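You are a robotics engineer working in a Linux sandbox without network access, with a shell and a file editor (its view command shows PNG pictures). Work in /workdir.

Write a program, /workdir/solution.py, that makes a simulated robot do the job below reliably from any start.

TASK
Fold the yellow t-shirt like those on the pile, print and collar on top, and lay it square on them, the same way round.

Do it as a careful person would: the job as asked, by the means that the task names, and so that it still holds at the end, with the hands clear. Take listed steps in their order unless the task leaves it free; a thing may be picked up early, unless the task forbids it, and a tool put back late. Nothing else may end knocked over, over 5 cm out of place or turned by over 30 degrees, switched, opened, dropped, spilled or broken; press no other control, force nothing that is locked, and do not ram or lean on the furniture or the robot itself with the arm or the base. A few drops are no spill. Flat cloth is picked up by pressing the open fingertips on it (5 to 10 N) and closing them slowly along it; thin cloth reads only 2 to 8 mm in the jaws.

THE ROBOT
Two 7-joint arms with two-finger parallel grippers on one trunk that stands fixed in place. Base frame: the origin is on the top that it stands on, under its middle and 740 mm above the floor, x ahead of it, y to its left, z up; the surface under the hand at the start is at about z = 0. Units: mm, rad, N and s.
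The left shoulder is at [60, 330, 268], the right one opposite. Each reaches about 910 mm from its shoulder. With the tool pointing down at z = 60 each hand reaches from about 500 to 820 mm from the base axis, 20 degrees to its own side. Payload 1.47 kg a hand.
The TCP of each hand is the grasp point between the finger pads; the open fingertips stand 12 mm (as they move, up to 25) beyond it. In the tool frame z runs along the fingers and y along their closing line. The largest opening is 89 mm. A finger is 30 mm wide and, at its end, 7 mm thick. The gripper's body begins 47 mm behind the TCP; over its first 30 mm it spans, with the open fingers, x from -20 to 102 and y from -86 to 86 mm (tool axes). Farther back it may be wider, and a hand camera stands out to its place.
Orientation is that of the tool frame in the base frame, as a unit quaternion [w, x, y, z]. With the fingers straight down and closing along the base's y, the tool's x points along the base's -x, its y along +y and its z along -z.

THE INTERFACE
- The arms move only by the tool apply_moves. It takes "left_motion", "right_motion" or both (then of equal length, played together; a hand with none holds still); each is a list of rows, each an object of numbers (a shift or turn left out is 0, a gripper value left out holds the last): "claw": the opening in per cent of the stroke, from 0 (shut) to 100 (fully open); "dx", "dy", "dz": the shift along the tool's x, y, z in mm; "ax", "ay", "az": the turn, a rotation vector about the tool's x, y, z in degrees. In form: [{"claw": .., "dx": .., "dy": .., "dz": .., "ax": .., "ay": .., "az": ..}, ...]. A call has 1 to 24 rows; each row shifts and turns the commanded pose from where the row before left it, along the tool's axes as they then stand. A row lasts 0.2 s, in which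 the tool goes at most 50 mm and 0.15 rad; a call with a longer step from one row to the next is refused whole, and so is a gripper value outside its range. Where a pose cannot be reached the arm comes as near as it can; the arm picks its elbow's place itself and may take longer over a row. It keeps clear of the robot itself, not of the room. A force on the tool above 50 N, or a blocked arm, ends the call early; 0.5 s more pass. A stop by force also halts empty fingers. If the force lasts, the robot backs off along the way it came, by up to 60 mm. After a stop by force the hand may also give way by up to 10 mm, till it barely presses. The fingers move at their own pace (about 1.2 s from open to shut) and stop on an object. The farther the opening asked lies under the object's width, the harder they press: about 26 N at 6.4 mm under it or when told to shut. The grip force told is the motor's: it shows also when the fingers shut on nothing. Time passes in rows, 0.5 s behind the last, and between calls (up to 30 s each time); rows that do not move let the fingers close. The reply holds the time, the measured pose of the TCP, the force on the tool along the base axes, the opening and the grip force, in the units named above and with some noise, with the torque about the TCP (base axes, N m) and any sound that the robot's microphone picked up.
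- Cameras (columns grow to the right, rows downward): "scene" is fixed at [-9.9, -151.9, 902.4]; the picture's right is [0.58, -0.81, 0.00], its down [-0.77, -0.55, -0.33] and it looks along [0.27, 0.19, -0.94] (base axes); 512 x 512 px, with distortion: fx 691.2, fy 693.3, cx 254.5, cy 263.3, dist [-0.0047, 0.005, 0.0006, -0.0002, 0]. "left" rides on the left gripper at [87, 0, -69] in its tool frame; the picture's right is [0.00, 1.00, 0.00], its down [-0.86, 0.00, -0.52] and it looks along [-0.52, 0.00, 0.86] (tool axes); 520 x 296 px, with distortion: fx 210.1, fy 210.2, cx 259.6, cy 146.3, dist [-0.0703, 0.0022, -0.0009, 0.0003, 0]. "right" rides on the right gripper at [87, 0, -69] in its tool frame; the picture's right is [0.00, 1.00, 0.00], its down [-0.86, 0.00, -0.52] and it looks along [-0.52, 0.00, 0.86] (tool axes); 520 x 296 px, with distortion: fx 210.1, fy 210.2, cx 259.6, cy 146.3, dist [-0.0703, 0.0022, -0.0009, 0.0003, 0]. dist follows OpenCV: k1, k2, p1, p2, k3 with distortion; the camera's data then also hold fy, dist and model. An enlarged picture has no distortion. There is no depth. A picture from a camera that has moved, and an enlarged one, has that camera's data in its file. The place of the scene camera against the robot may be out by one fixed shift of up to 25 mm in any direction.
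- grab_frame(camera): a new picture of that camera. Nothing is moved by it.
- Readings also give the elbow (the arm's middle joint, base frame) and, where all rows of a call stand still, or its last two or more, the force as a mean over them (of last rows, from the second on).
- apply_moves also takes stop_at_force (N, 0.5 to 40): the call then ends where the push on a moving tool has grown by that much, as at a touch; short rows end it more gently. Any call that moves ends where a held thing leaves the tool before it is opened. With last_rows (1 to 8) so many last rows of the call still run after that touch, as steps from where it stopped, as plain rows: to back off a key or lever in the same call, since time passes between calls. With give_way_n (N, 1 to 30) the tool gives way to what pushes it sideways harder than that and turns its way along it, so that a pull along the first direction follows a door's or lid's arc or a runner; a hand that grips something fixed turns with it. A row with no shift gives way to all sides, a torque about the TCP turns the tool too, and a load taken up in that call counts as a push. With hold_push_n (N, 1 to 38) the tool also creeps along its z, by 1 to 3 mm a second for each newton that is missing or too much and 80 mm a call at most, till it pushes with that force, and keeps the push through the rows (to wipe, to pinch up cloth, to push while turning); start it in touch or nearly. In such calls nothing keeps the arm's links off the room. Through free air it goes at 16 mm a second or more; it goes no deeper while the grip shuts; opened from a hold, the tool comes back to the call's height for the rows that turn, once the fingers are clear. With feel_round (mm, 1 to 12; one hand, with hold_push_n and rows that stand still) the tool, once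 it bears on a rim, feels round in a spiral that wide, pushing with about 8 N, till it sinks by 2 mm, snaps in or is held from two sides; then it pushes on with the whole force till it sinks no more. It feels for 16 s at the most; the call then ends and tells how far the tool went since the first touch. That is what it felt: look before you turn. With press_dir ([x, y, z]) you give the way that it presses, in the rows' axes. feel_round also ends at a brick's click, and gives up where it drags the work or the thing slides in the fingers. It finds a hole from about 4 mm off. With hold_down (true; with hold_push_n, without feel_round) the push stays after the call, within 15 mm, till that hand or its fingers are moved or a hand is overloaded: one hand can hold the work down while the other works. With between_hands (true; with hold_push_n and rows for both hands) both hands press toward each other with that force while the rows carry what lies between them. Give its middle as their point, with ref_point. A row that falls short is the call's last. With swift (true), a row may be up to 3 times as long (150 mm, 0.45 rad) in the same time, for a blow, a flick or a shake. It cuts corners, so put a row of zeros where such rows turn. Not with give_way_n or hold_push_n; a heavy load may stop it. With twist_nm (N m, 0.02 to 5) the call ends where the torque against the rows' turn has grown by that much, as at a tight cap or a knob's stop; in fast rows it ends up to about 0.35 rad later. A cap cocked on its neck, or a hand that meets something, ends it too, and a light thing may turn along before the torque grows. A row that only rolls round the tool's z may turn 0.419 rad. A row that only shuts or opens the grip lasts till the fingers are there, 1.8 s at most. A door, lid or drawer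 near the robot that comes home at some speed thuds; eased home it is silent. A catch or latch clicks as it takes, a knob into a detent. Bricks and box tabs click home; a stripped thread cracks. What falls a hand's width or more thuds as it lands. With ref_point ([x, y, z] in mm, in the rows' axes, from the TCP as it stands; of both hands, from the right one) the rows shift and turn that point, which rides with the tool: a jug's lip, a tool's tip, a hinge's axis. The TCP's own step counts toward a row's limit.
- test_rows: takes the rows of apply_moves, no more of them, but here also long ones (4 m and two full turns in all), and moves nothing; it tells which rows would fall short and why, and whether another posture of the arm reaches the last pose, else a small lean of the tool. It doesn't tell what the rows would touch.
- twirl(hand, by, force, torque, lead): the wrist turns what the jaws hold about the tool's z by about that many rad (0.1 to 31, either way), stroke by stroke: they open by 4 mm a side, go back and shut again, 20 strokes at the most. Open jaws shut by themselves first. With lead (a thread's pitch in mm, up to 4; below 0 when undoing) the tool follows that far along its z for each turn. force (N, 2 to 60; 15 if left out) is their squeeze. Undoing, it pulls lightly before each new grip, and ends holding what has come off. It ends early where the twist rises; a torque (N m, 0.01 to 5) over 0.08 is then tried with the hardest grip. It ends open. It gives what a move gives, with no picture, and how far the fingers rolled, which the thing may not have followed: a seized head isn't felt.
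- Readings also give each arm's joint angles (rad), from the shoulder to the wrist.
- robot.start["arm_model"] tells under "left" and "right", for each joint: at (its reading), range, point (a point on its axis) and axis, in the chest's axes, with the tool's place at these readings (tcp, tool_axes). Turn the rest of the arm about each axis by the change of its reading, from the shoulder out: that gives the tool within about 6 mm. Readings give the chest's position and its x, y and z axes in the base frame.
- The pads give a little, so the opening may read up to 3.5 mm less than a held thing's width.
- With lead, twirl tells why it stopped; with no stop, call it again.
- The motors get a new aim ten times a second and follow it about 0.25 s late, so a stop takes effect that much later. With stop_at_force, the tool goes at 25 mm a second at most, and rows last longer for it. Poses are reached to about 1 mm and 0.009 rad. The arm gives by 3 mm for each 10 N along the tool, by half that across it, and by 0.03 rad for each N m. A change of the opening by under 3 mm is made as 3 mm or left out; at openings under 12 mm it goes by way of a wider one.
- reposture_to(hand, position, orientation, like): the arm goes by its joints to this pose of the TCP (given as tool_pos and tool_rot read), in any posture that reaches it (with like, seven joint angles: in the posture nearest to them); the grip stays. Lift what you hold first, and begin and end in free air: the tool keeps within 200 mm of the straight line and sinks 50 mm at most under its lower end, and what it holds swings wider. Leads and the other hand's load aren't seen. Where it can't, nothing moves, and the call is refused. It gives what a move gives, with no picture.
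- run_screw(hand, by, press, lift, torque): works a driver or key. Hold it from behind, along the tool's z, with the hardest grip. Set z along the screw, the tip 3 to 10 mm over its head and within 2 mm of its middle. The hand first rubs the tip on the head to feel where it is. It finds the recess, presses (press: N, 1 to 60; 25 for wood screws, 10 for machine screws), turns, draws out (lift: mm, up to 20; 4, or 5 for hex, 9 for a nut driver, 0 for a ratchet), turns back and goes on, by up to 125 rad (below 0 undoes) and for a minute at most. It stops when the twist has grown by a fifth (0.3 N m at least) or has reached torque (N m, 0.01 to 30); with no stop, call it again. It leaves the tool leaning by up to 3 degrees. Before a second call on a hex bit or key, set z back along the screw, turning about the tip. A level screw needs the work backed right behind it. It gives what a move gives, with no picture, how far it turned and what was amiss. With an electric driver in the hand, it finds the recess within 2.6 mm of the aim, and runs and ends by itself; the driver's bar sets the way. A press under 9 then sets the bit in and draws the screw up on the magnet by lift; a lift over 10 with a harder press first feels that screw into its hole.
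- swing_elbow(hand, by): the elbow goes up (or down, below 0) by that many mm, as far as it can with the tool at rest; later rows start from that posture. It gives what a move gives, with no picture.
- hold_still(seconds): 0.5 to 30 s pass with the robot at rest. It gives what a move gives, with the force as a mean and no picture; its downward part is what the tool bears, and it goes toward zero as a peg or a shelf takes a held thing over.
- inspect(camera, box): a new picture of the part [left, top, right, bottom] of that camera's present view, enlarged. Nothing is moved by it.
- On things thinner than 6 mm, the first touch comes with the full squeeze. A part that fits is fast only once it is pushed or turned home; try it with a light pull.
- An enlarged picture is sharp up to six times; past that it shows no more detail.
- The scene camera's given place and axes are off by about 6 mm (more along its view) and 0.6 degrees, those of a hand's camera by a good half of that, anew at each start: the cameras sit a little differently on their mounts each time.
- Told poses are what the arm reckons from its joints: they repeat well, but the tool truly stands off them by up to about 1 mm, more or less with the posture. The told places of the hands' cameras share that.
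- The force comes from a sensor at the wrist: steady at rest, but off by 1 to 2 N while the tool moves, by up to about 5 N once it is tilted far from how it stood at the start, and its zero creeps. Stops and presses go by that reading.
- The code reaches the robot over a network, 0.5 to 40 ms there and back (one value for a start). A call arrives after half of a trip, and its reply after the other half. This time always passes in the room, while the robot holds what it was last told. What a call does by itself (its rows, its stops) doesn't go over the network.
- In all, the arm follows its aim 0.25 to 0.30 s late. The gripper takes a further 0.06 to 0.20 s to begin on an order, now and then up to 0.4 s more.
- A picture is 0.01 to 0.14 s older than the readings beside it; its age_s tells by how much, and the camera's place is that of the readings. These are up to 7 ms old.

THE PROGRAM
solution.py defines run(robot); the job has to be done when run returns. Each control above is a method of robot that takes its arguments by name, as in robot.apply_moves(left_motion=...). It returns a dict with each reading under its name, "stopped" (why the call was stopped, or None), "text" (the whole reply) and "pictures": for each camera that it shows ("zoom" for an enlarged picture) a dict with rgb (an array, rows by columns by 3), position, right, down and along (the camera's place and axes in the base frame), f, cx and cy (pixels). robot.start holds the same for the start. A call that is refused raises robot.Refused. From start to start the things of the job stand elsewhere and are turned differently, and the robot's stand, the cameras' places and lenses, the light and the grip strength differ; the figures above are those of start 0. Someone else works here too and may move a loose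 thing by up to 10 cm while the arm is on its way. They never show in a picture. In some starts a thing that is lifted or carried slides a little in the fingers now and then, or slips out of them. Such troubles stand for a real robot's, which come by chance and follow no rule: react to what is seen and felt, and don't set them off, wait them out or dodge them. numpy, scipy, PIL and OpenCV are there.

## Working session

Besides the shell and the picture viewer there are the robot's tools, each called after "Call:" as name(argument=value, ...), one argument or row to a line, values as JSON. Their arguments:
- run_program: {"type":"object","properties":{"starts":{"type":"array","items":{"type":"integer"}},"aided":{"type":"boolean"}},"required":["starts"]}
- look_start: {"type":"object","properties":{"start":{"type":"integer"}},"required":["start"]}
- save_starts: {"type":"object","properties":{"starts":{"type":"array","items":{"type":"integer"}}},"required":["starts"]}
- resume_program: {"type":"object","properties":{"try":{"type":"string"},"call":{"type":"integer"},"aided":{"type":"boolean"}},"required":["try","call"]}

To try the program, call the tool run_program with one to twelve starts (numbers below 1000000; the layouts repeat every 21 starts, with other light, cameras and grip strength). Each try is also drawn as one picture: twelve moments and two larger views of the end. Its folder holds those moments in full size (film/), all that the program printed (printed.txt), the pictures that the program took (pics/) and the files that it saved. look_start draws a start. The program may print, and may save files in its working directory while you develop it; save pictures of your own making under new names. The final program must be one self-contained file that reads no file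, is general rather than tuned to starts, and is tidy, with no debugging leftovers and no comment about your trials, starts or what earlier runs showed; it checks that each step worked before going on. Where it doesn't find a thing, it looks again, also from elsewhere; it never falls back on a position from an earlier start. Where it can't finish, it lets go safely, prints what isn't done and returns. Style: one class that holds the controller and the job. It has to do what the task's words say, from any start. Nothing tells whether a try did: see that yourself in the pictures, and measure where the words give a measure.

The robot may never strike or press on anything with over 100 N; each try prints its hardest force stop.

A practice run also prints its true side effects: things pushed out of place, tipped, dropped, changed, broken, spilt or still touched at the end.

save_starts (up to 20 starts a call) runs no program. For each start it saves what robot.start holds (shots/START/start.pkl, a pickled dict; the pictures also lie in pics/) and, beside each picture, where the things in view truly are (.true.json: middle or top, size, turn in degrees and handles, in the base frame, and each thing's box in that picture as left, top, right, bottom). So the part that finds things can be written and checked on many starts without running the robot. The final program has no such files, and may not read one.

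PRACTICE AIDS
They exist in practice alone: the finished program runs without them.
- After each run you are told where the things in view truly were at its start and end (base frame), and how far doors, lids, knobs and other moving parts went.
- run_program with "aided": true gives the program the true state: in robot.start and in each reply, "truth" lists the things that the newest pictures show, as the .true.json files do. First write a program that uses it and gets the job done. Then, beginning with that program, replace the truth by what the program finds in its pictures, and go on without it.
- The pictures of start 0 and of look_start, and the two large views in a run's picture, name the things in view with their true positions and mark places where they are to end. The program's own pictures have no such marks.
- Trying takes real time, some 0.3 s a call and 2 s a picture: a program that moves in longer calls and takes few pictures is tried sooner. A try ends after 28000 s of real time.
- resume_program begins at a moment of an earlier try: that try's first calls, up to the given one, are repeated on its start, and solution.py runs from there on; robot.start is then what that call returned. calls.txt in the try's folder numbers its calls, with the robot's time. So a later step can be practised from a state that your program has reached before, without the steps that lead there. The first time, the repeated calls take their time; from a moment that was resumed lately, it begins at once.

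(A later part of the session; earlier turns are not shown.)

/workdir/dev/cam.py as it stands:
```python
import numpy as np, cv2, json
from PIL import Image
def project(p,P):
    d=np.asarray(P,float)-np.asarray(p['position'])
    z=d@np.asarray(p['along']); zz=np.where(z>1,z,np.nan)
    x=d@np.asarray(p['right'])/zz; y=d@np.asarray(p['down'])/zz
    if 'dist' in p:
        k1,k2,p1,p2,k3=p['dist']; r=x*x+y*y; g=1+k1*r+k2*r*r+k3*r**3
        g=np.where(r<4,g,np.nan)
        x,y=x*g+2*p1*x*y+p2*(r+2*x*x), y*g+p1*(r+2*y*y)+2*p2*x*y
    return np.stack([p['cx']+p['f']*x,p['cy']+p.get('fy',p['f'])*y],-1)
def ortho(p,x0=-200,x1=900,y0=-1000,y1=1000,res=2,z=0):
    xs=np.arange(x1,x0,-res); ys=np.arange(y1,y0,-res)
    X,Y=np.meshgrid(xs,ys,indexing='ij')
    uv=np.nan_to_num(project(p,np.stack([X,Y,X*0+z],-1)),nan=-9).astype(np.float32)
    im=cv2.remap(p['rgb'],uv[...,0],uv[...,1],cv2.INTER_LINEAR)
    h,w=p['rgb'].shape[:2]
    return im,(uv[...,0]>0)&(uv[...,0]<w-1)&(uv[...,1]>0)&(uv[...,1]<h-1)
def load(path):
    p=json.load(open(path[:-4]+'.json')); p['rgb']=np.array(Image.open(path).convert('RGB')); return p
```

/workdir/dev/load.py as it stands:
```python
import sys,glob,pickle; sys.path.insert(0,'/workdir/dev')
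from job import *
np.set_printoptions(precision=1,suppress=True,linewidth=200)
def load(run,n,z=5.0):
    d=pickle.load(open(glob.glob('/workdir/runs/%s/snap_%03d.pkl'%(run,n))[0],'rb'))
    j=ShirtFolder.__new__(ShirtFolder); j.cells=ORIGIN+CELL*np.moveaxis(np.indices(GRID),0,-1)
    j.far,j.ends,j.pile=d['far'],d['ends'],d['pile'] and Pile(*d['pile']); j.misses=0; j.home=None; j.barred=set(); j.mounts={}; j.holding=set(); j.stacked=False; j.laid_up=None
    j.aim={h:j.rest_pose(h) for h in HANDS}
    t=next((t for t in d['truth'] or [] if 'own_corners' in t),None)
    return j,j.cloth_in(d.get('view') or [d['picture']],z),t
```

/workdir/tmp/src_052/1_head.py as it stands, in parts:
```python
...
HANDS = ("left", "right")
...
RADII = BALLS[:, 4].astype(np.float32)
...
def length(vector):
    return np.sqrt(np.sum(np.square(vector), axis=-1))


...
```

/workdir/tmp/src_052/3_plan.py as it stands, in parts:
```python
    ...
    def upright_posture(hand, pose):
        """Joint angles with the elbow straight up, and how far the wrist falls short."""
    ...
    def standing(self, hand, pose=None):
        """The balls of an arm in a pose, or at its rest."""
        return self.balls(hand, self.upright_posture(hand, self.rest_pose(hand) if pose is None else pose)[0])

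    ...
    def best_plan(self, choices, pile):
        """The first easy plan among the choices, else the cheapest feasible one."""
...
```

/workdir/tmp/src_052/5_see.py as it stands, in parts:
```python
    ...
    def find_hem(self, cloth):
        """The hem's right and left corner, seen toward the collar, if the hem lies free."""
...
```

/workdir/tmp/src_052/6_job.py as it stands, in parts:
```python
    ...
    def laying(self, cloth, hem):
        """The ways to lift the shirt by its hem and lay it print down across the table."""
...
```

```bash
cd /workdir; cat > tmp/op.py <<'E'
import sys,re,glob
for d in sorted(glob.glob('/workdir/runs/%s_start*'%sys.argv[1])):
    L=open(d+'/log.txt').read(); M={int(re.search(r'c(\d+)\]',l)[1]):l for l in open(d+'/moves.txt')}
    for m in re.finditer(r'c(\d+)\] > stack',L):
        a=int(m[1]); e=re.search(r'c(\d+)\] (square.*|MISHAP.*)',L[m.end():]); b=int(e[1]); out=[]
        for n in range(a,b):
            if n in M:
                o=list(map(float,re.findall(r' o([\d.]+)',M[n])[:2])); z=re.search(r'l:\[-?\d+, -?\d+, (-?\d+)',M[n])[1]
                if max(o)<14: out.append(f'{o[0]}/{o[1]}@{z}')
        print(d[-3:],' '.join(out),'|',e[2][:90])
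E
python tmp/op.py 052; python tmp/op.py 051; sed -n 1,30p dev/offline.py | cut -c1-250
```

```text
105 6.3/4.3@9 5.3/4.3@24 5.3/5.6@9 5.3/5.6@92 5.0/5.0@273 5.0/4.3@273 5.0/4.3@273 5.0/4.3@273 5.0/4.3@272 5.0/4.3@271 5.0/4.3@271 | MISHAP a hand fell short
105 8.9/5.0@9 8.2/4.0@24 9.2/4.0@9 9.2/4.0@9 8.9/4.0@25 9.6/3.6@10 9.6/3.6@10 9.2/3.6@93 9.2/3.3@258 9.2/3.3@257 9.2/3.3@257 9.2/3.3@258 9.2/3.3@255 9.2/3.3@256 9.2/3.3@255 | MISHAP a hand fell short
106 6.8/9.2@7 6.8/9.2@7 6.4/8.4@91 6.4/8.4@91 6.0/8.0@284 6.0/8.0@285 6.0/8.0@281 6.0/8.0@281 6.0/8.0@281 5.2/8.0@281 5.2/8.0@281 | MISHAP an arm has no room
106 6.8/6.8@11 6.4/6.0@59 6.4/6.0@59 6.4/5.2@90 5.2/5.2@285 5.2/4.8@286 5.2/4.8@284 5.2/4.8@285 5.2/4.8@284 5.2/4.8@284 4.8/4.4@85 | square [29.4 14.6  4.8 -5.5] short [  8.6 -12.9] print off [  2.9 -10.4]
107 8.8/10.0@10 8.8/10.0@10 8.0/9.6@91 7.6/9.2@280 7.6/8.8@280 7.6/8.8@278 7.6/8.8@277 7.6/8.8@278 7.6/8.8@278 7.6/8.4@85 | square [-6.3  1.2  3.7  1.4] short [ 16.7 -14.7] print off [8.  1.4]
115 6.0/8.4@10 5.2/8.0@91 4.8/7.6@278 4.8/7.6@278 4.8/7.6@277 4.8/7.6@276 4.8/7.6@276 4.8/7.6@277 4.8/7.6@91 | square [-1.5 -6.5 10.4  8.8] short [13.1 -2.9] print off [1.8 6.8]
119 7.3/8.0@8 5.9/7.7@92 5.9/6.6@277 5.9/6.6@275 5.6/6.6@275 5.6/6.6@275 5.6/6.6@275 5.6/6.3@89 | square [12.5 -3.3 -2.5 15.8] short [-2.  -1.6] print off [-6.2 17. ]
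120 8.4/5.6@9 8.0/5.2@90 7.6/5.2@281 7.6/5.2@280 7.6/4.8@279 7.6/4.8@279 7.6/4.8@280 7.6/4.8@280 7.6/4.8@88 | square [ 8.1 10.   1.  -0.5] short [ 0.5 -2.6] print off [5.3 1. ]
122 7.6/3.6@10 7.6/3.2@25 6.8/4.8@10 6.4/4.0@25 6.0/6.0@14 5.2/5.6@93 5.2/5.6@266 5.2/5.6@267 5.2/5.6@264 5.2/5.2@263 5.2/5.2@264 5.2/5.2@264 5.2/5.6@125 5.2/5.6@125 5.2/5.6@91 | square [26.1 20.2 -4.3 29. ] short [-26.2  19.1] print off [-24.8  -3.8]
122 8.0/6.4@10 7.6/6.4@91 7.2/6.0@286 7.2/6.0@286 7.2/5.2@284 7.2/5.2@284 7.2/5.2@284 7.2/5.2@284 7.2/5.2@176 7.2/5.2@176 7.2/5.2@91 | square [ 7.5  9.9  0.8 -1.6] short [ 5.7 -9. ] print off [  2.4 -20.5]
124 8.4/7.2@10 8.0/6.8@89 7.6/6.4@271 7.6/6.4@270 7.6/6.4@270 7.6/6.4@270 7.6/6.4@270 7.6/6.4@89 | square [-6.8  0.7 17.4  5.2] short [18.3 -6. ] print off [12.6  7.5]
125 6.1/8.0@11 5.5/7.6@91 5.5/7.2@281 5.5/7.2@281 5.5/7.2@278 5.5/6.8@278 5.5/6.8@278 5.5/6.8@279 5.5/6.8@91 | square [-0.4 -5.6  7.4  3.5] short [ 8.  -2.7] print off [-2.5  6.2]
103 7.9/7.3@8 7.3/7.3@89 7.3/6.8@286 7.3/6.8@286 6.8/6.8@286 7.3/6.8@287 6.8/6.8@287 6.8/6.8@287 7.3/6.8@87 | square [ 1.8 -3.8  5.1 32.4] short [-9.9 13.4] print off [-28.   16.3]
t84 7.2/6.8@8 6.4/6.4@91 6.4/6.0@288 6.0/6.0@287 6.0/6.0@287 6.0/6.0@288 | MISHAP an arm has no room
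t84 6.4/7.2@8 6.4/6.8@92 6.4/6.4@279 6.0/6.4@279 6.0/6.4@279 6.0/6.0@279 6.0/6.0@279 6.0/6.0@280 | MISHAP an arm has no room
t84 4.8/3.6@8 4.4/3.2@92 4.4/3.2@287 4.4/3.2@286 4.4/3.2@286 4.4/3.2@286 4.4/3.2@287 4.4/3.2@286 | MISHAP an arm has no room
t85 4.4/7.5@8 3.7/6.8@46 3.7/6.8@46 3.7/6.8@68 3.7/6.8@68 3.7/6.8@89 3.7/6.5@282 3.7/6.5@283 3.7/6.5@282 3.7/6.1@282 3.7/6.1@282 3.7/6.1@85 | square [20.9 19.6 -0.2 -2.2] short [  2.4 -11. ] print off [-2.3 -0.2]
t85 3.1/8.2@8 2.7/7.1@90 2.7/7.1@137 2.7/7.1@138 2.7/6.8@284 2.7/6.8@283 2.7/6.8@284 2.7/6.5@284 2.7/6.5@284 2.7/6.5@284 2.7/6.5@84 | square [38.2 20.7  0.2  2.4] short [-11.4   1. ] print off [-21.6  -8.4]
t86 9.3/8.1@10 9.3/8.1@10 8.7/7.8@91 8.7/7.1@282 8.7/7.1@282 8.7/7.1@280 8.7/7.1@281 8.7/7.1@280 8.7/6.8@281 8.7/6.8@281 8.7/6.8@85 | square [-6.5 13.  27.  10.9] short [ 29.5 -24.3] print off [16.4  2.7]
t86 5.3/8.4@10 4.3/8.1@92 4.3/7.1@282 4.3/7.1@282 4.3/7.1@279 4.3/7.1@280 4.3/7.1@279 4.3/7.1@280 4.3/6.8@85 | square [-6.6 -1.8 19.1 21.4] short [ 31.  -27.9] print off [18.2 14.3]
t86 6.8/9.3@10 6.8/9.3@10 6.5/9.3@90 6.5/8.4@280 6.5/8.4@280 6.5/8.4@279 6.5/8.4@279 6.5/8.4@279 6.5/8.4@279 6.5/8.1@85 | square [-6.5  4.4 13.3  3.8] short [ 22.3 -22. ] print off [14.6  0.6]
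t86 7.1/5.6@10 6.8/4.7@92 6.8/4.3@277 6.8/4.3@274 6.5/4.3@273 6.5/4.3@273 6.5/4.3@274 6.5/4.3@274 6.5/4.0@85 | square [-6.8 17.   2.8 -3.2] short [ 19.2 -10.5] print off [  6.9 -12.4]
t89 7.6/7.2@9 6.8/6.0@91 6.8/4.8@281 6.8/4.4@281 6.8/4.4@279 6.4/4.4@279 6.4/4.4@279 6.4/4.4@279 6.8/4.0@86 | square [ 3.7  0.2  7.7 13.1] short [ 17.6 -14.4] print off [6.5 0.4]
t90 8.5/8.5@12 8.1/8.5@91 7.6/7.6@290 7.6/7.6@290 7.6/7.6@287 7.1/7.1@287 7.1/7.1@287 7.1/7.1@287 7.1/7.1@87 | square [-5.9  4.7  8.8 -0.8] short [ 18.8 -16. ] print off [ 2.9 -0.8]
t90 6.4/6.4@11 6.0/4.8@92 6.0/4.8@282 6.0/4.8@283 6.0/4.8@278 5.3/4.8@278 5.3/4.8@278 5.3/4.8@278 5.3/4.8@86 | square [ 6.5  6.6 -2.5  3.6] short [ 5.8 -6. ] print off [-8.2 -2. ]
t92 7.6/5.5@12 7.2/4.8@92 6.8/4.8@292 6.5/4.8@293 6.5/4.8@288 6.5/4.8@288 6.5/4.8@288 6.5/4.8@88 | square [ 8.5 12.3 -0.2 12.9] short [10.2 -9.5] print off [-1. -1.]
t93 6.9/8.5@12 6.9/8.1@92 6.4/7.6@278 6.4/7.6@276 6.4/7.6@276 6.4/7.6@276 6.4/7.6@276 6.4/7.6@84 | square [-0.7  8.4 -3.   4.4] short [ 6.2 -6.7] print off [3.2 9.7]
t94 3.6/6.0@11 3.2/4.8@93 3.2/4.4@296 3.2/4.4@296 3.2/4.4@293 3.2/4.4@293 3.2/4.4@293 3.2/4.4@123 3.2/4.4@123 3.2/4.4@86 | square [48.6 -4.2 -3.3 27.6] short [-3.7 -5.8] print off [-3.7 18.5]
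t94 4.0/4.4@8 3.2/4.0@92 3.2/4.0@285 3.2/3.6@286 3.2/3.6@283 3.2/3.6@283 3.2/3.6@283 3.2/3.6@145 3.2/3.6@145 3.2/3.6@86 | square [-0.4 -1.4  8.3 47.2] short [ 17.  -10.2] print off [ 0.6 20.4]
t94 8.0/6.8@12 7.2/6.0@91 6.8/5.2@290 6.8/5.2@289 6.8/5.2@287 6.4/5.2@287 6.4/5.2@288 6.4/4.8@288 6.4/5.2@100 6.4/5.2@102 6.4/5.2@86 | square [-0.9  0.2 -3.8 20.2] short [ 2.9 -7.5] print off [-1.4  7.7]
t97 6.1/7.1@11 4.8/6.3@91 4.4/6.3@291 4.4/6.3@291 4.4/6.3@289 4.4/6.3@288 4.4/6.3@289 4.4/6.3@289 4.4/6.3@85 | square [ 0.4 -0.4  4.8 -3.8] short [ 8.2 -5.8] print off [-5.9  0.3]
t99 8.0/4.8@8 7.2/4.4@91 6.8/4.4@284 6.8/4.4@283 6.8/4.4@281 6.8/4.4@281 6.8/4.4@281 6.5/4.4@281 6.5/4.4@281 6.5/4.4@281 6.5/4.4@87 | square [-0.2 28.4 22.8 -2.7] short [ 22.2 -16. ] print off [15.4  1.8]
import sys,time; sys.path.insert(0,'/workdir/dev')
import job
from job import *
from cam import load
np.set_printoptions(precision=2,suppress=True,linewidth=170)
A=lambda *a:np.array(a,float)
LAY={0:(680,-900,600,265,-425,-96),1:(675,-620,880,204,-80,-104),2:(565,-510,990,221,534,91),3:(565,-715,780,318,348,111),4:(565,-790,685,351,310,89),5:(560,-800,700,326,253,120),6:(565,-480,1010,218,549,61),7:(565,-700,800,326,321,91),8:(665,-585,89
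class Off(ShirtFolder):
    def __init__(s,k=4):
        s.cells = ORIGIN + CELL * np.moveaxis(np.indices(GRID), 0, -1)
        f,a,b,x,y,t=LAY[k]; s.far=f; s.ends=(a,b); s.pile=Pile(A(x,y),wrap(t+90),213,180,53); s.home=None; s.stacked=False; s.misses=0; s.barred=set(); s.mounts={}; s.holding=set(); s.aim={h:s.rest_pose(h) for h in HANDS}; s.log=[]
    def plan(s,st,pile,*a):
        p=super().plan(st,pile,*a); s.log.append((p,pile)); return p
    def pinch(s,paths,claw=45,pinned=None,depth=0):
        s.tilt=''
        if depth:
            for hand,path in paths.items():
                level = path[-1] - path[-1, 5] * ROLL; sign=np.sign(tool_frame(level)[1][:2, 1] @ pinned); tilts = np.arange(0.0, 21.0, 2.0)
                joints, short = s.upright_posture(hand, level - np.outer(tilts, sign * ROLL)); ok=tilts[s.strain(joints, s.balls(hand, joints), short, None) < BEARABLE]
                s.tilt+=f' {hand[0]}{level[:5].astype(int).tolist()}t{ok.min(initial=99):.0f}-{ok.max(initial=-1):.0f}'.replace(', ',',')
    def peek(s): pass
    def settle(s,t): pass
    def hover(s,*a): pass
    def glide(s,p,*a,**k):
        for h in p: s.aim[h]=np.array(p[h][-1])
    def release(s,*a): pass
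    def command(s,*a,**k): pass
    def stretch(s,m): pass
    def check_pile(s): pass
    def shove(s,p,n):
```

```bash
cd /workdir; ls runs/052_start122/ | grep snap | tr '\n' ' '; ls runs/052_start122/film; cat dev/snaps.py | head -30; awk '/ c(18[0-9]|19[0-9]|20[0-9]|21[0-9])\]/' runs/052_start122/moves.txt | sed 's/ T\[[^]]*\]//g; s/ q3=[^ ]* e\[[^]]*\]//g' | cut -c1-230
```

```text
snap_011.pkl snap_014.pkl snap_017.pkl snap_020.pkl snap_023.pkl snap_027.pkl snap_030.pkl snap_033.pkl snap_046.pkl snap_059.pkl snap_074.pkl snap_089.pkl snap_108.pkl snap_124.pkl snap_140.pkl snap_156.pkl snap_159.pkl snap_177.pkl snap_180.pkl snap_221.pkl snap_236.pkl snap_249.pkl snap_262.pkl snap_277.pkl snap_292.pkl snap_311.pkl snap_326.pkl snap_346.pkl snap_362.pkl snap_378.pkl snap_381.pkl snap_395.pkl snap_398.pkl snap_420.pkl 00_0s.png
01_44s.png
02_68s.png
03_104s.png
04_153s.png
05_216s.png
06_269s.png
07_380s.png
08_524s.png
09_683s.png
10_758s.png
11_855s.png
"snaps.py 'RUNGLOB:n1,n2|all' ... [box=x0,x1,y0,y1] [res=2] : top views of the program's looks"
import sys,glob,pickle; sys.path.insert(0,'/workdir/dev')
from cam import *
box=(60,640,-420,380); res=2; z=3; files=[]
for a in sys.argv[1:]:
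    if a.startswith('box='): box=[int(v) for v in a[4:].split(',')]
    elif a.startswith('res='): res=float(a[4:])
    elif a.startswith('z='): z=float(a[2:])
    else:
        r,_,ns=a.partition(':')
        for d in sorted(glob.glob('/workdir/runs/%s'%(r if 'start' in r else r+'*'))):
            fs=sorted(glob.glob(d+'/snap_*.pkl'))
            if ns.startswith('s'): fs=eval('fs[%s]'%ns[1:].replace('..',':'))
            elif ns: fs=[f for f in fs if str(int(f[-7:-4])) in ns.split(',')]
            files+=fs
ims=[]; x0,x1,y0,y1=box
px=lambda p:(int((y1-p[1])/res),int((x1-p[0])/res))
for f in files:
    d=pickle.load(open(f,'rb')); im=ortho(d['picture'],*box,res,z)[0].copy()
    for x in range(-(-x0//100)*100,x1,100): im[px((x,0))[1]-1,::5]=255
    for y in range(-(-y0//100)*100,y1,100): im[::5,px((0,y))[0]-1]=255 if y else (255,0,0)
    for t in d['truth'] or []:
        if 'own_corners' in t:
            for n,p in zip('HHSSN',t['own_corners']+[t['neck']]): cv2.putText(im,n,(px(p)[0]-4,px(p)[1]+4),0,.4,(255,0,0),1)
    cv2.putText(im,f.split('/')[-2].replace('_start','s')+' c'+f[-7:-4],(4,14),0,.45,(255,255,255),1); ims.append(im)
cols=max(1,1650//ims[0].shape[1])
while len(ims)>cols and len(ims)%cols: ims.append(ims[0]*0)
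Image.fromarray(np.vstack([np.hstack(ims[i:i+cols]) for i in range(0,len(ims),cols)])).save('/workdir/tmp/a.png')
[1366s t=360 c181] reposture_to {'hand': 'left'} l:[228, -211, 110, -2, 0, 0] F[-0.2, 0.5, -0.1] o88.8 r:[400, -439, 260, 0, 0, 0] F[-0.3, 0.1, -0.4] o31.2  
[1368s t=362 c182] reposture_to {'hand': 'right'} l:[228, -211, 110, -2, 0, 0] F[-0.2, 0.6, 0.0] o88.8 r:[478, -219, 110, -1, 0, 0] F[0.1, 0.0, -0.3] o31.2  
[1370s t=364 c183] apply_moves {'left_motion': 1, 'right_motion': 1} l:[228, -211, 110, -2, 0, 0] F[-0.2, 0.7, -0.1] o64.8 r:[478, -218, 110, -1, 0, 0] F[0.0, 0.1, 0.0] o65.2  
[1374s t=366 c184] apply_moves {'left_motion': 4, 'right_motion': 4} l:[287, -213, 17, -1, -12, 9] F[-0.4, 0.5, -0.3] o64.8 r:[420, -215, 18, -2, 12, 9] F[0.1, -0.3, -0.5] o65.2  
[1398s t=368 c185] apply_moves {'left_motion': 9, 'right_motion': 9, 'hold_push_n': 7.0} l:[290, -179, 10, -1, -12, 20] F[-0.6, -0.5, 2.2] o7.6 r:[419, -180, 10, -2, 12, 20] F[-0.5, -0.9, 0.6] o3.6  
[1408s t=369 c186] apply_moves {'left_motion': 1, 'right_motion': 1} l:[289, -177, 25, -1, -12, 20] F[-0.3, -0.2, -0.3] o7.6 r:[419, -180, 26, -2, 12, 20] F[-0.3, 0.3, -0.6] o3.2  
[1423s t=371 c187] apply_moves {'left_motion': 3, 'right_motion': 3} l:[289, -177, 25, -1, -12, 20] F[-0.4, 0.2, -0.3] o39.6 r:[419, -180, 26, -2, 12, 20] F[0.0, 0.2, -0.5] o40.4  
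[1432s t=372 c188] apply_moves {'left_motion': 4, 'right_motion': 4} l:[288, -232, 109, -1, -12, 20] F[-0.6, 0.3, -0.5] o39.6 r:[417, -236, 112, -2, 12, 20] F[-0.5, 0.1, -0.7] o40.4  
[1436s t=375 c189] reposture_to {'hand': 'right'} l:[288, -233, 110, -1, -12, 20] F[-0.3, 0.2, -0.2] o39.6 r:[400, -440, 260, 0, 0, 0] F[-0.2, -0.1, -0.1] o40.4  
[1438s t=377 c190] reposture_to {'hand': 'left'} l:[228, -209, 110, -2, 0, 0] F[-0.2, 0.7, -0.1] o39.6 r:[400, -440, 260, 0, 0, 0] F[0.0, 0.2, -0.1] o40.4  
[1439s t=378 c191] reposture_to {'hand': 'right'} l:[228, -209, 110, -2, 0, 0] F[-0.2, 0.4, -0.2] o39.6 r:[478, -215, 110, -1, 0, 0] F[0.3, 0.1, -0.2] o40.4  
[1440s t=380 c192] apply_moves {'left_motion': 1, 'right_motion': 1} l:[228, -209, 110, -2, 0, 0] F[-0.1, 0.4, -0.2] o75.6 r:[478, -215, 110, -1, 0, 0] F[0.3, 0.1, -0.1] o75.2  
[1446s t=381 c193] apply_moves {'left_motion': 4, 'right_motion': 4} l:[288, -210, 18, -1, -12, 9] F[-0.3, 0.4, -0.6] o75.6 r:[420, -214, 17, -2, 12, 9] F[-0.2, 0.0, 0.0] o75.2  
[1467s t=384 c194] apply_moves {'left_motion': 10, 'right_motion': 10, 'hold_push_n': 7.0} l:[291, -170, 10, -1, -12, 20] F[-0.3, -0.7, 3.1] o6.8 r:[420, -173, 10, -2, 12, 20] F[-0.3, -0.7, 1.5] o4.8  
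[1475s t=384 c195] apply_moves {'left_motion': 1, 'right_motion': 1} l:[291, -167, 25, -1, -12, 20] F[-0.2, 0.3, -0.4] o6.4 r:[420, -172, 26, -2, 12, 20] F[0.1, 0.0, -0.5] o4.0  
[1487s t=386 c196] apply_moves {'left_motion': 3, 'right_motion': 3} l:[291, -168, 25, -1, -12, 20] F[-0.3, 0.3, -0.4] o39.6 r:[419, -172, 26, -2, 12, 20] F[0.2, 0.1, -0.3] o40.0  
[1494s t=388 c197] apply_moves {'left_motion': 4, 'right_motion': 4} l:[289, -223, 109, -1, -12, 20] F[-0.4, 0.4, -0.3] o39.6 r:[418, -228, 111, -2, 12, 20] F[-0.1, 0.3, 0.0] o40.0  
[1499s t=392 c198] reposture_to {'hand': 'right'} l:[288, -223, 109, -1, -12, 20] F[-0.3, 0.3, -0.3] o39.6 r:[401, -439, 260, 0, 0, 0] F[-0.5, 0.1, 0.5] o40.0  
[1500s t=394 c199] reposture_to {'hand': 'left'} l:[228, -206, 109, -1, 0, 0] F[-0.2, 0.7, -0.2] o39.6 r:[401, -439, 260, 0, 0, 0] F[-0.2, 0.3, 0.4] o40.0  
[1502s t=395 c200] reposture_to {'hand': 'right'} l:[228, -205, 109, -1, 0, 0] F[-0.1, 0.7, -0.1] o39.6 r:[479, -211, 110, -2, 0, 0] F[-0.1, 0.1, 0.1] o40.0  
[1504s t=398 c201] apply_moves {'left_motion': 1, 'right_motion': 1} l:[228, -206, 109, -1, 0, 0] F[-0.2, 0.6, -0.2] o86.4 r:[478, -213, 110, -2, 0, 0] F[-0.1, 0.1, 0.3] o86.4  
[1507s t=399 c202] apply_moves {'left_motion': 4, 'right_motion': 4} l:[288, -208, 20, -1, -12, 9] F[-0.3, 0.1, -0.2] o86.4 r:[420, -212, 20, -1, 12, 9] F[-0.1, 0.2, -0.1] o86.4  
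[1528s t=402 c203] apply_moves {'left_motion': 11, 'right_motion': 11, 'hold_push_n': 7.0} l:[290, -161, 14, -2, -12, 20] F[-0.3, -0.4, 1.2] o6.0 r:[420, -166, 13, -1, 12, 20] F[-0.7, -0.3, 0.4] o6.0  
[1554s t=404 c204] apply_moves {'left_motion': 5, 'right_motion': 5} l:[287, -152, 93, -1, 0, 0] F[0.1, 0.3, -0.1] o5.2 r:[422, -156, 93, -2, 24, 12] F[0.1, 0.1, -0.5] o5.6  
[1610s t=409 c205] apply_moves {'left_motion': 23, 'right_motion': 23} l:[334, 240, 266, -46, 0, -9] F[0.0, 0.6, -0.6] o5.2 r:[427, 143, 267, -59, 12, 0] F[0.2, 0.2, -0.2] o5.6  
[1630s t=411 c207] apply_moves {'left_motion': 3, 'right_motion': 3} l:[349, 322, 267, -58, 0, -12] F[0.0, 0.4, -0.3] o5.2 r:[423, 208, 267, -73, 12, 0] F[-0.5, -0.1, -0.4] o5.6  
[1650s t=413 c208] reposture_to {'hand': 'left'} l:[350, 323, 264, -58, 0, -12] F[-0.3, 0.5, -0.5] o5.2 r:[423, 208, 267, -73, 12, 0] F[-0.4, 0.0, -0.5] o5.6  
[1668s t=415 c209] apply_moves {'left_motion': 6, 'right_motion': 6} l:[388, 492, 263, -82, 0, 0] F[-0.1, 0.4, -0.7] o5.2 r:[410, 357, 267, -82, 24, 12] F[-0.2, 0.2, -0.4] o5.2  
[1678s t=416 c210] reposture_to {'hand': 'left'} l:[388, 491, 264, -82, 0, 0] F[-0.2, 0.7, -0.5] o5.2 r:[409, 357, 267, -82, 24, 12] F[-0.3, -0.4, -0.5] o5.2  
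[1690s t=418 c211] hold_still {'seconds': 1.0} l:[388, 491, 264, -82, 0, 0] F[-0.2, 0.6, -0.6] o5.2 r:[409, 357, 267, -82, 24, 12] F[-0.2, -0.1, -0.4] o5.2  
[1731s t=422 c212] apply_moves {'left_motion': 12, 'right_motion': 12} l:[264, 475, 125, -82, -15, 3] F[0.3, 0.8, -0.4] o5.2 r:[285, 340, 127, -82, 9, 9] F[0.1, 0.1, 0.1] o5.6  
[1745s t=422 c213] reposture_to {'hand': 'left'} l:[263, 474, 125, -82, -15, 3] F[0.2, 0.7, -0.3] o5.2 r:[285, 340, 127, -82, 9, 9] F[-0.1, 0.4, -0.1] o5.6  
[1759s t=424 c214] apply_moves {'left_motion': 3, 'right_motion': 3} l:[231, 469, 91, -82, -24, 12] F[0.0, 0.4, -0.2] o5.2 r:[253, 335, 89, -82, 0, 0] F[-0.2, 0.7, 0.6] o5.6  
[1776s t=426 c215] apply_moves {'left_motion': 3, 'right_motion': 3} l:[231, 470, 91, -82, -24, 12] F[-0.2, 0.9, -0.1] o40.0 r:[253, 335, 88, -82, 0, 0] F[-0.1, 0.1, 0.0] o39.6  
[1791s t=428 c216] apply_moves {'left_motion': 9, 'right_motion': 9} l:[196, 464, 191, -82, -24, 0] F[0.0, 0.9, -0.1] o40.0 r:[217, 330, 199, -82, 12, -24] F[-0.6, 0.3, -0.3] o39.6  
[1794s t=433 c217] reposture_to {'hand': 'right'} l:[195, 464, 191, -82, -24, 0] F[-0.3, 0.9, -0.2] o40.0 r:[400, -440, 260, 0, 0, 0] F[0.0, 0.0, 0.3] o39.6  
[1796s t=434 c218] reposture_to {'hand': 'left'} l:[277, 470, 361, -90, -12, 0] F[-0.2, 0.6, -0.2] o40.0 r:[400, -440, 260, 0, 0, 0] F[-0.3, 0.4, 0.3] o39.6  
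[1797s t=436 c219] apply_moves {'left_motion': 1} l:[277, 470, 360, -90, -12, 0] F[-0.2, 0.7, -0.2] o88.8 r:[400, -440, 260, 0, 0, 0] F[-0.2, 0.3, 0.5] o39.6  
```

```bash
cd /workdir; python dev/snaps.py 052_start122:159,177,381,395 052_start105:192,206,370,384 052_start106:378,392 052_start119:224,238 box=200,500,-290,290 res=1.45
```

```text
(no output)
```

View /workdir/tmp/a.png

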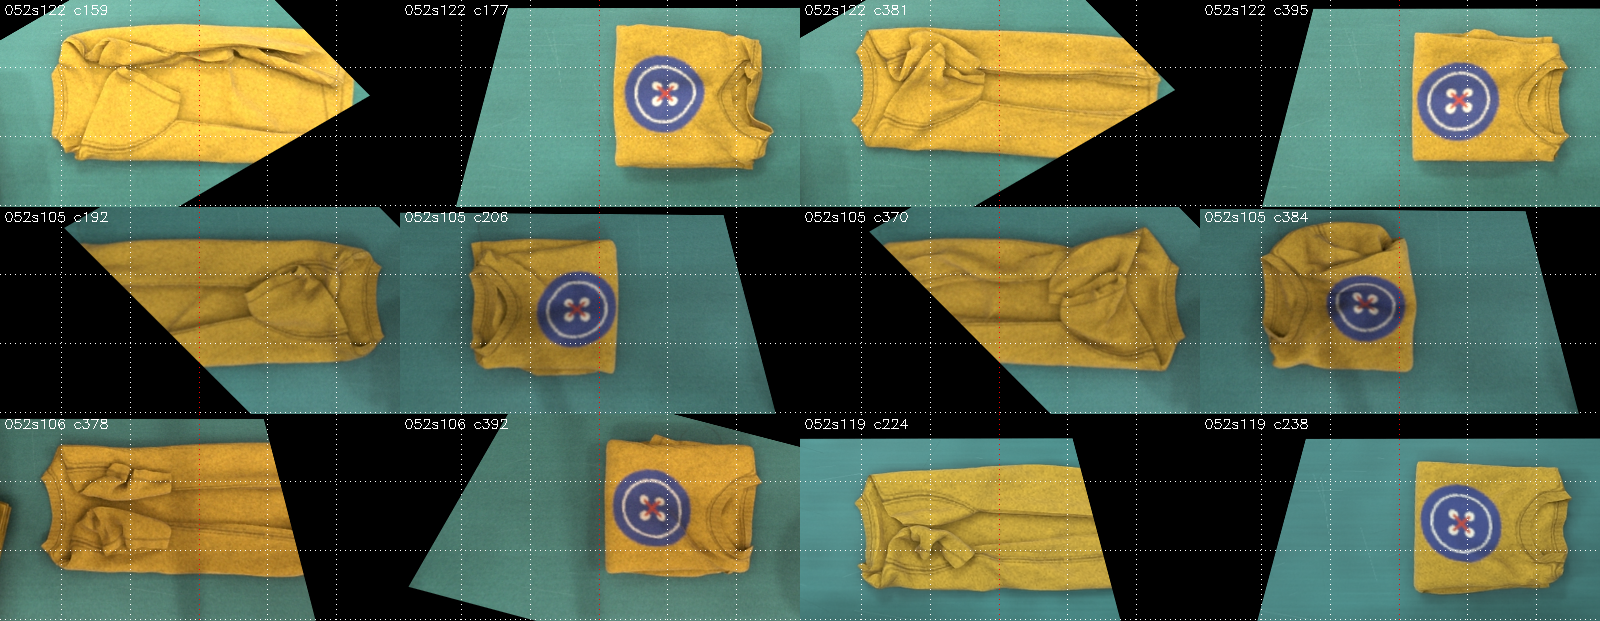

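```bash
cd /workdir; cat > tmp/r108.py <<'E'
import sys; sys.path.insert(0,'/workdir/dev')
from load import *
j,c,_=load('052_start108',146)
hem=j.find_hem(c); P=j.best_plan(j.laying(c,hem),j.pile)
for h in HANDS: print(h,P[0][h], j.upright_posture(h,P[0][h][0])[0])
b={h:j.standing(h,P[0][h][0]) for h in HANDS}
g=length(b['left'][:,None]-b['right'])-RADII[:,None]-RADII
print([(tuple(map(int,np.unravel_index(k,g.shape))),int(g.ravel()[k])) for k in np.argsort(g.ravel())[:6]])
p=P[0]['right'][0]; p2=np.r_[350,.9*p[1],200,p[3:]]; r=j.standing('right',p2); g=length(b['left'][:,None]-r)-RADII[:,None]-RADII
print(p2,[(tuple(map(int,np.unravel_index(k,g.shape))),int(g.ravel()[k])) for k in np.argsort(g.ravel())[:6]])
E
python tmp/r108.py; python dev/snaps.py 052_start108:146 box=60,600,-480,300 res=1.5; grep -h "no free way" runs/05*/log.txt | wc -l;  grep -l "no free way" runs/05*/log.txt
```

```text
left [[ 447.  -223.9  110.    12.2    0.     0. ]
 [ 443.8 -224.8   55.    12.2    0.     0. ]
 [ 440.6 -225.7    0.    12.2    0.     0. ]] [-1.   0.8 -0.   1.1 -0.   1.2 -1.2]
right [[ 281.6 -268.5  110.    27.2    0.    24. ]
 [ 246.9 -278.1   55.    27.2   12.    12. ]
 [ 212.1 -287.8    0.    12.2   24.     0. ]] [-0.1 -0.5 -0.   2.8  0.4  1.1 -0.8]
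[((13, 17), 27), ((15, 17), 30), ((12, 17), 37), ((13, 16), 48), ((14, 17), 53), ((12, 16), 63)]
[ 350.  -241.6  200.    27.2    0.    24. ] [((11, 17), -40), ((13, 17), -30), ((11, 16), -18), ((12, 17), -18), ((10, 16), 5), ((11, 12), 9)]
36
runs/051_start99/log.txt
runs/052_start108/log.txt
```

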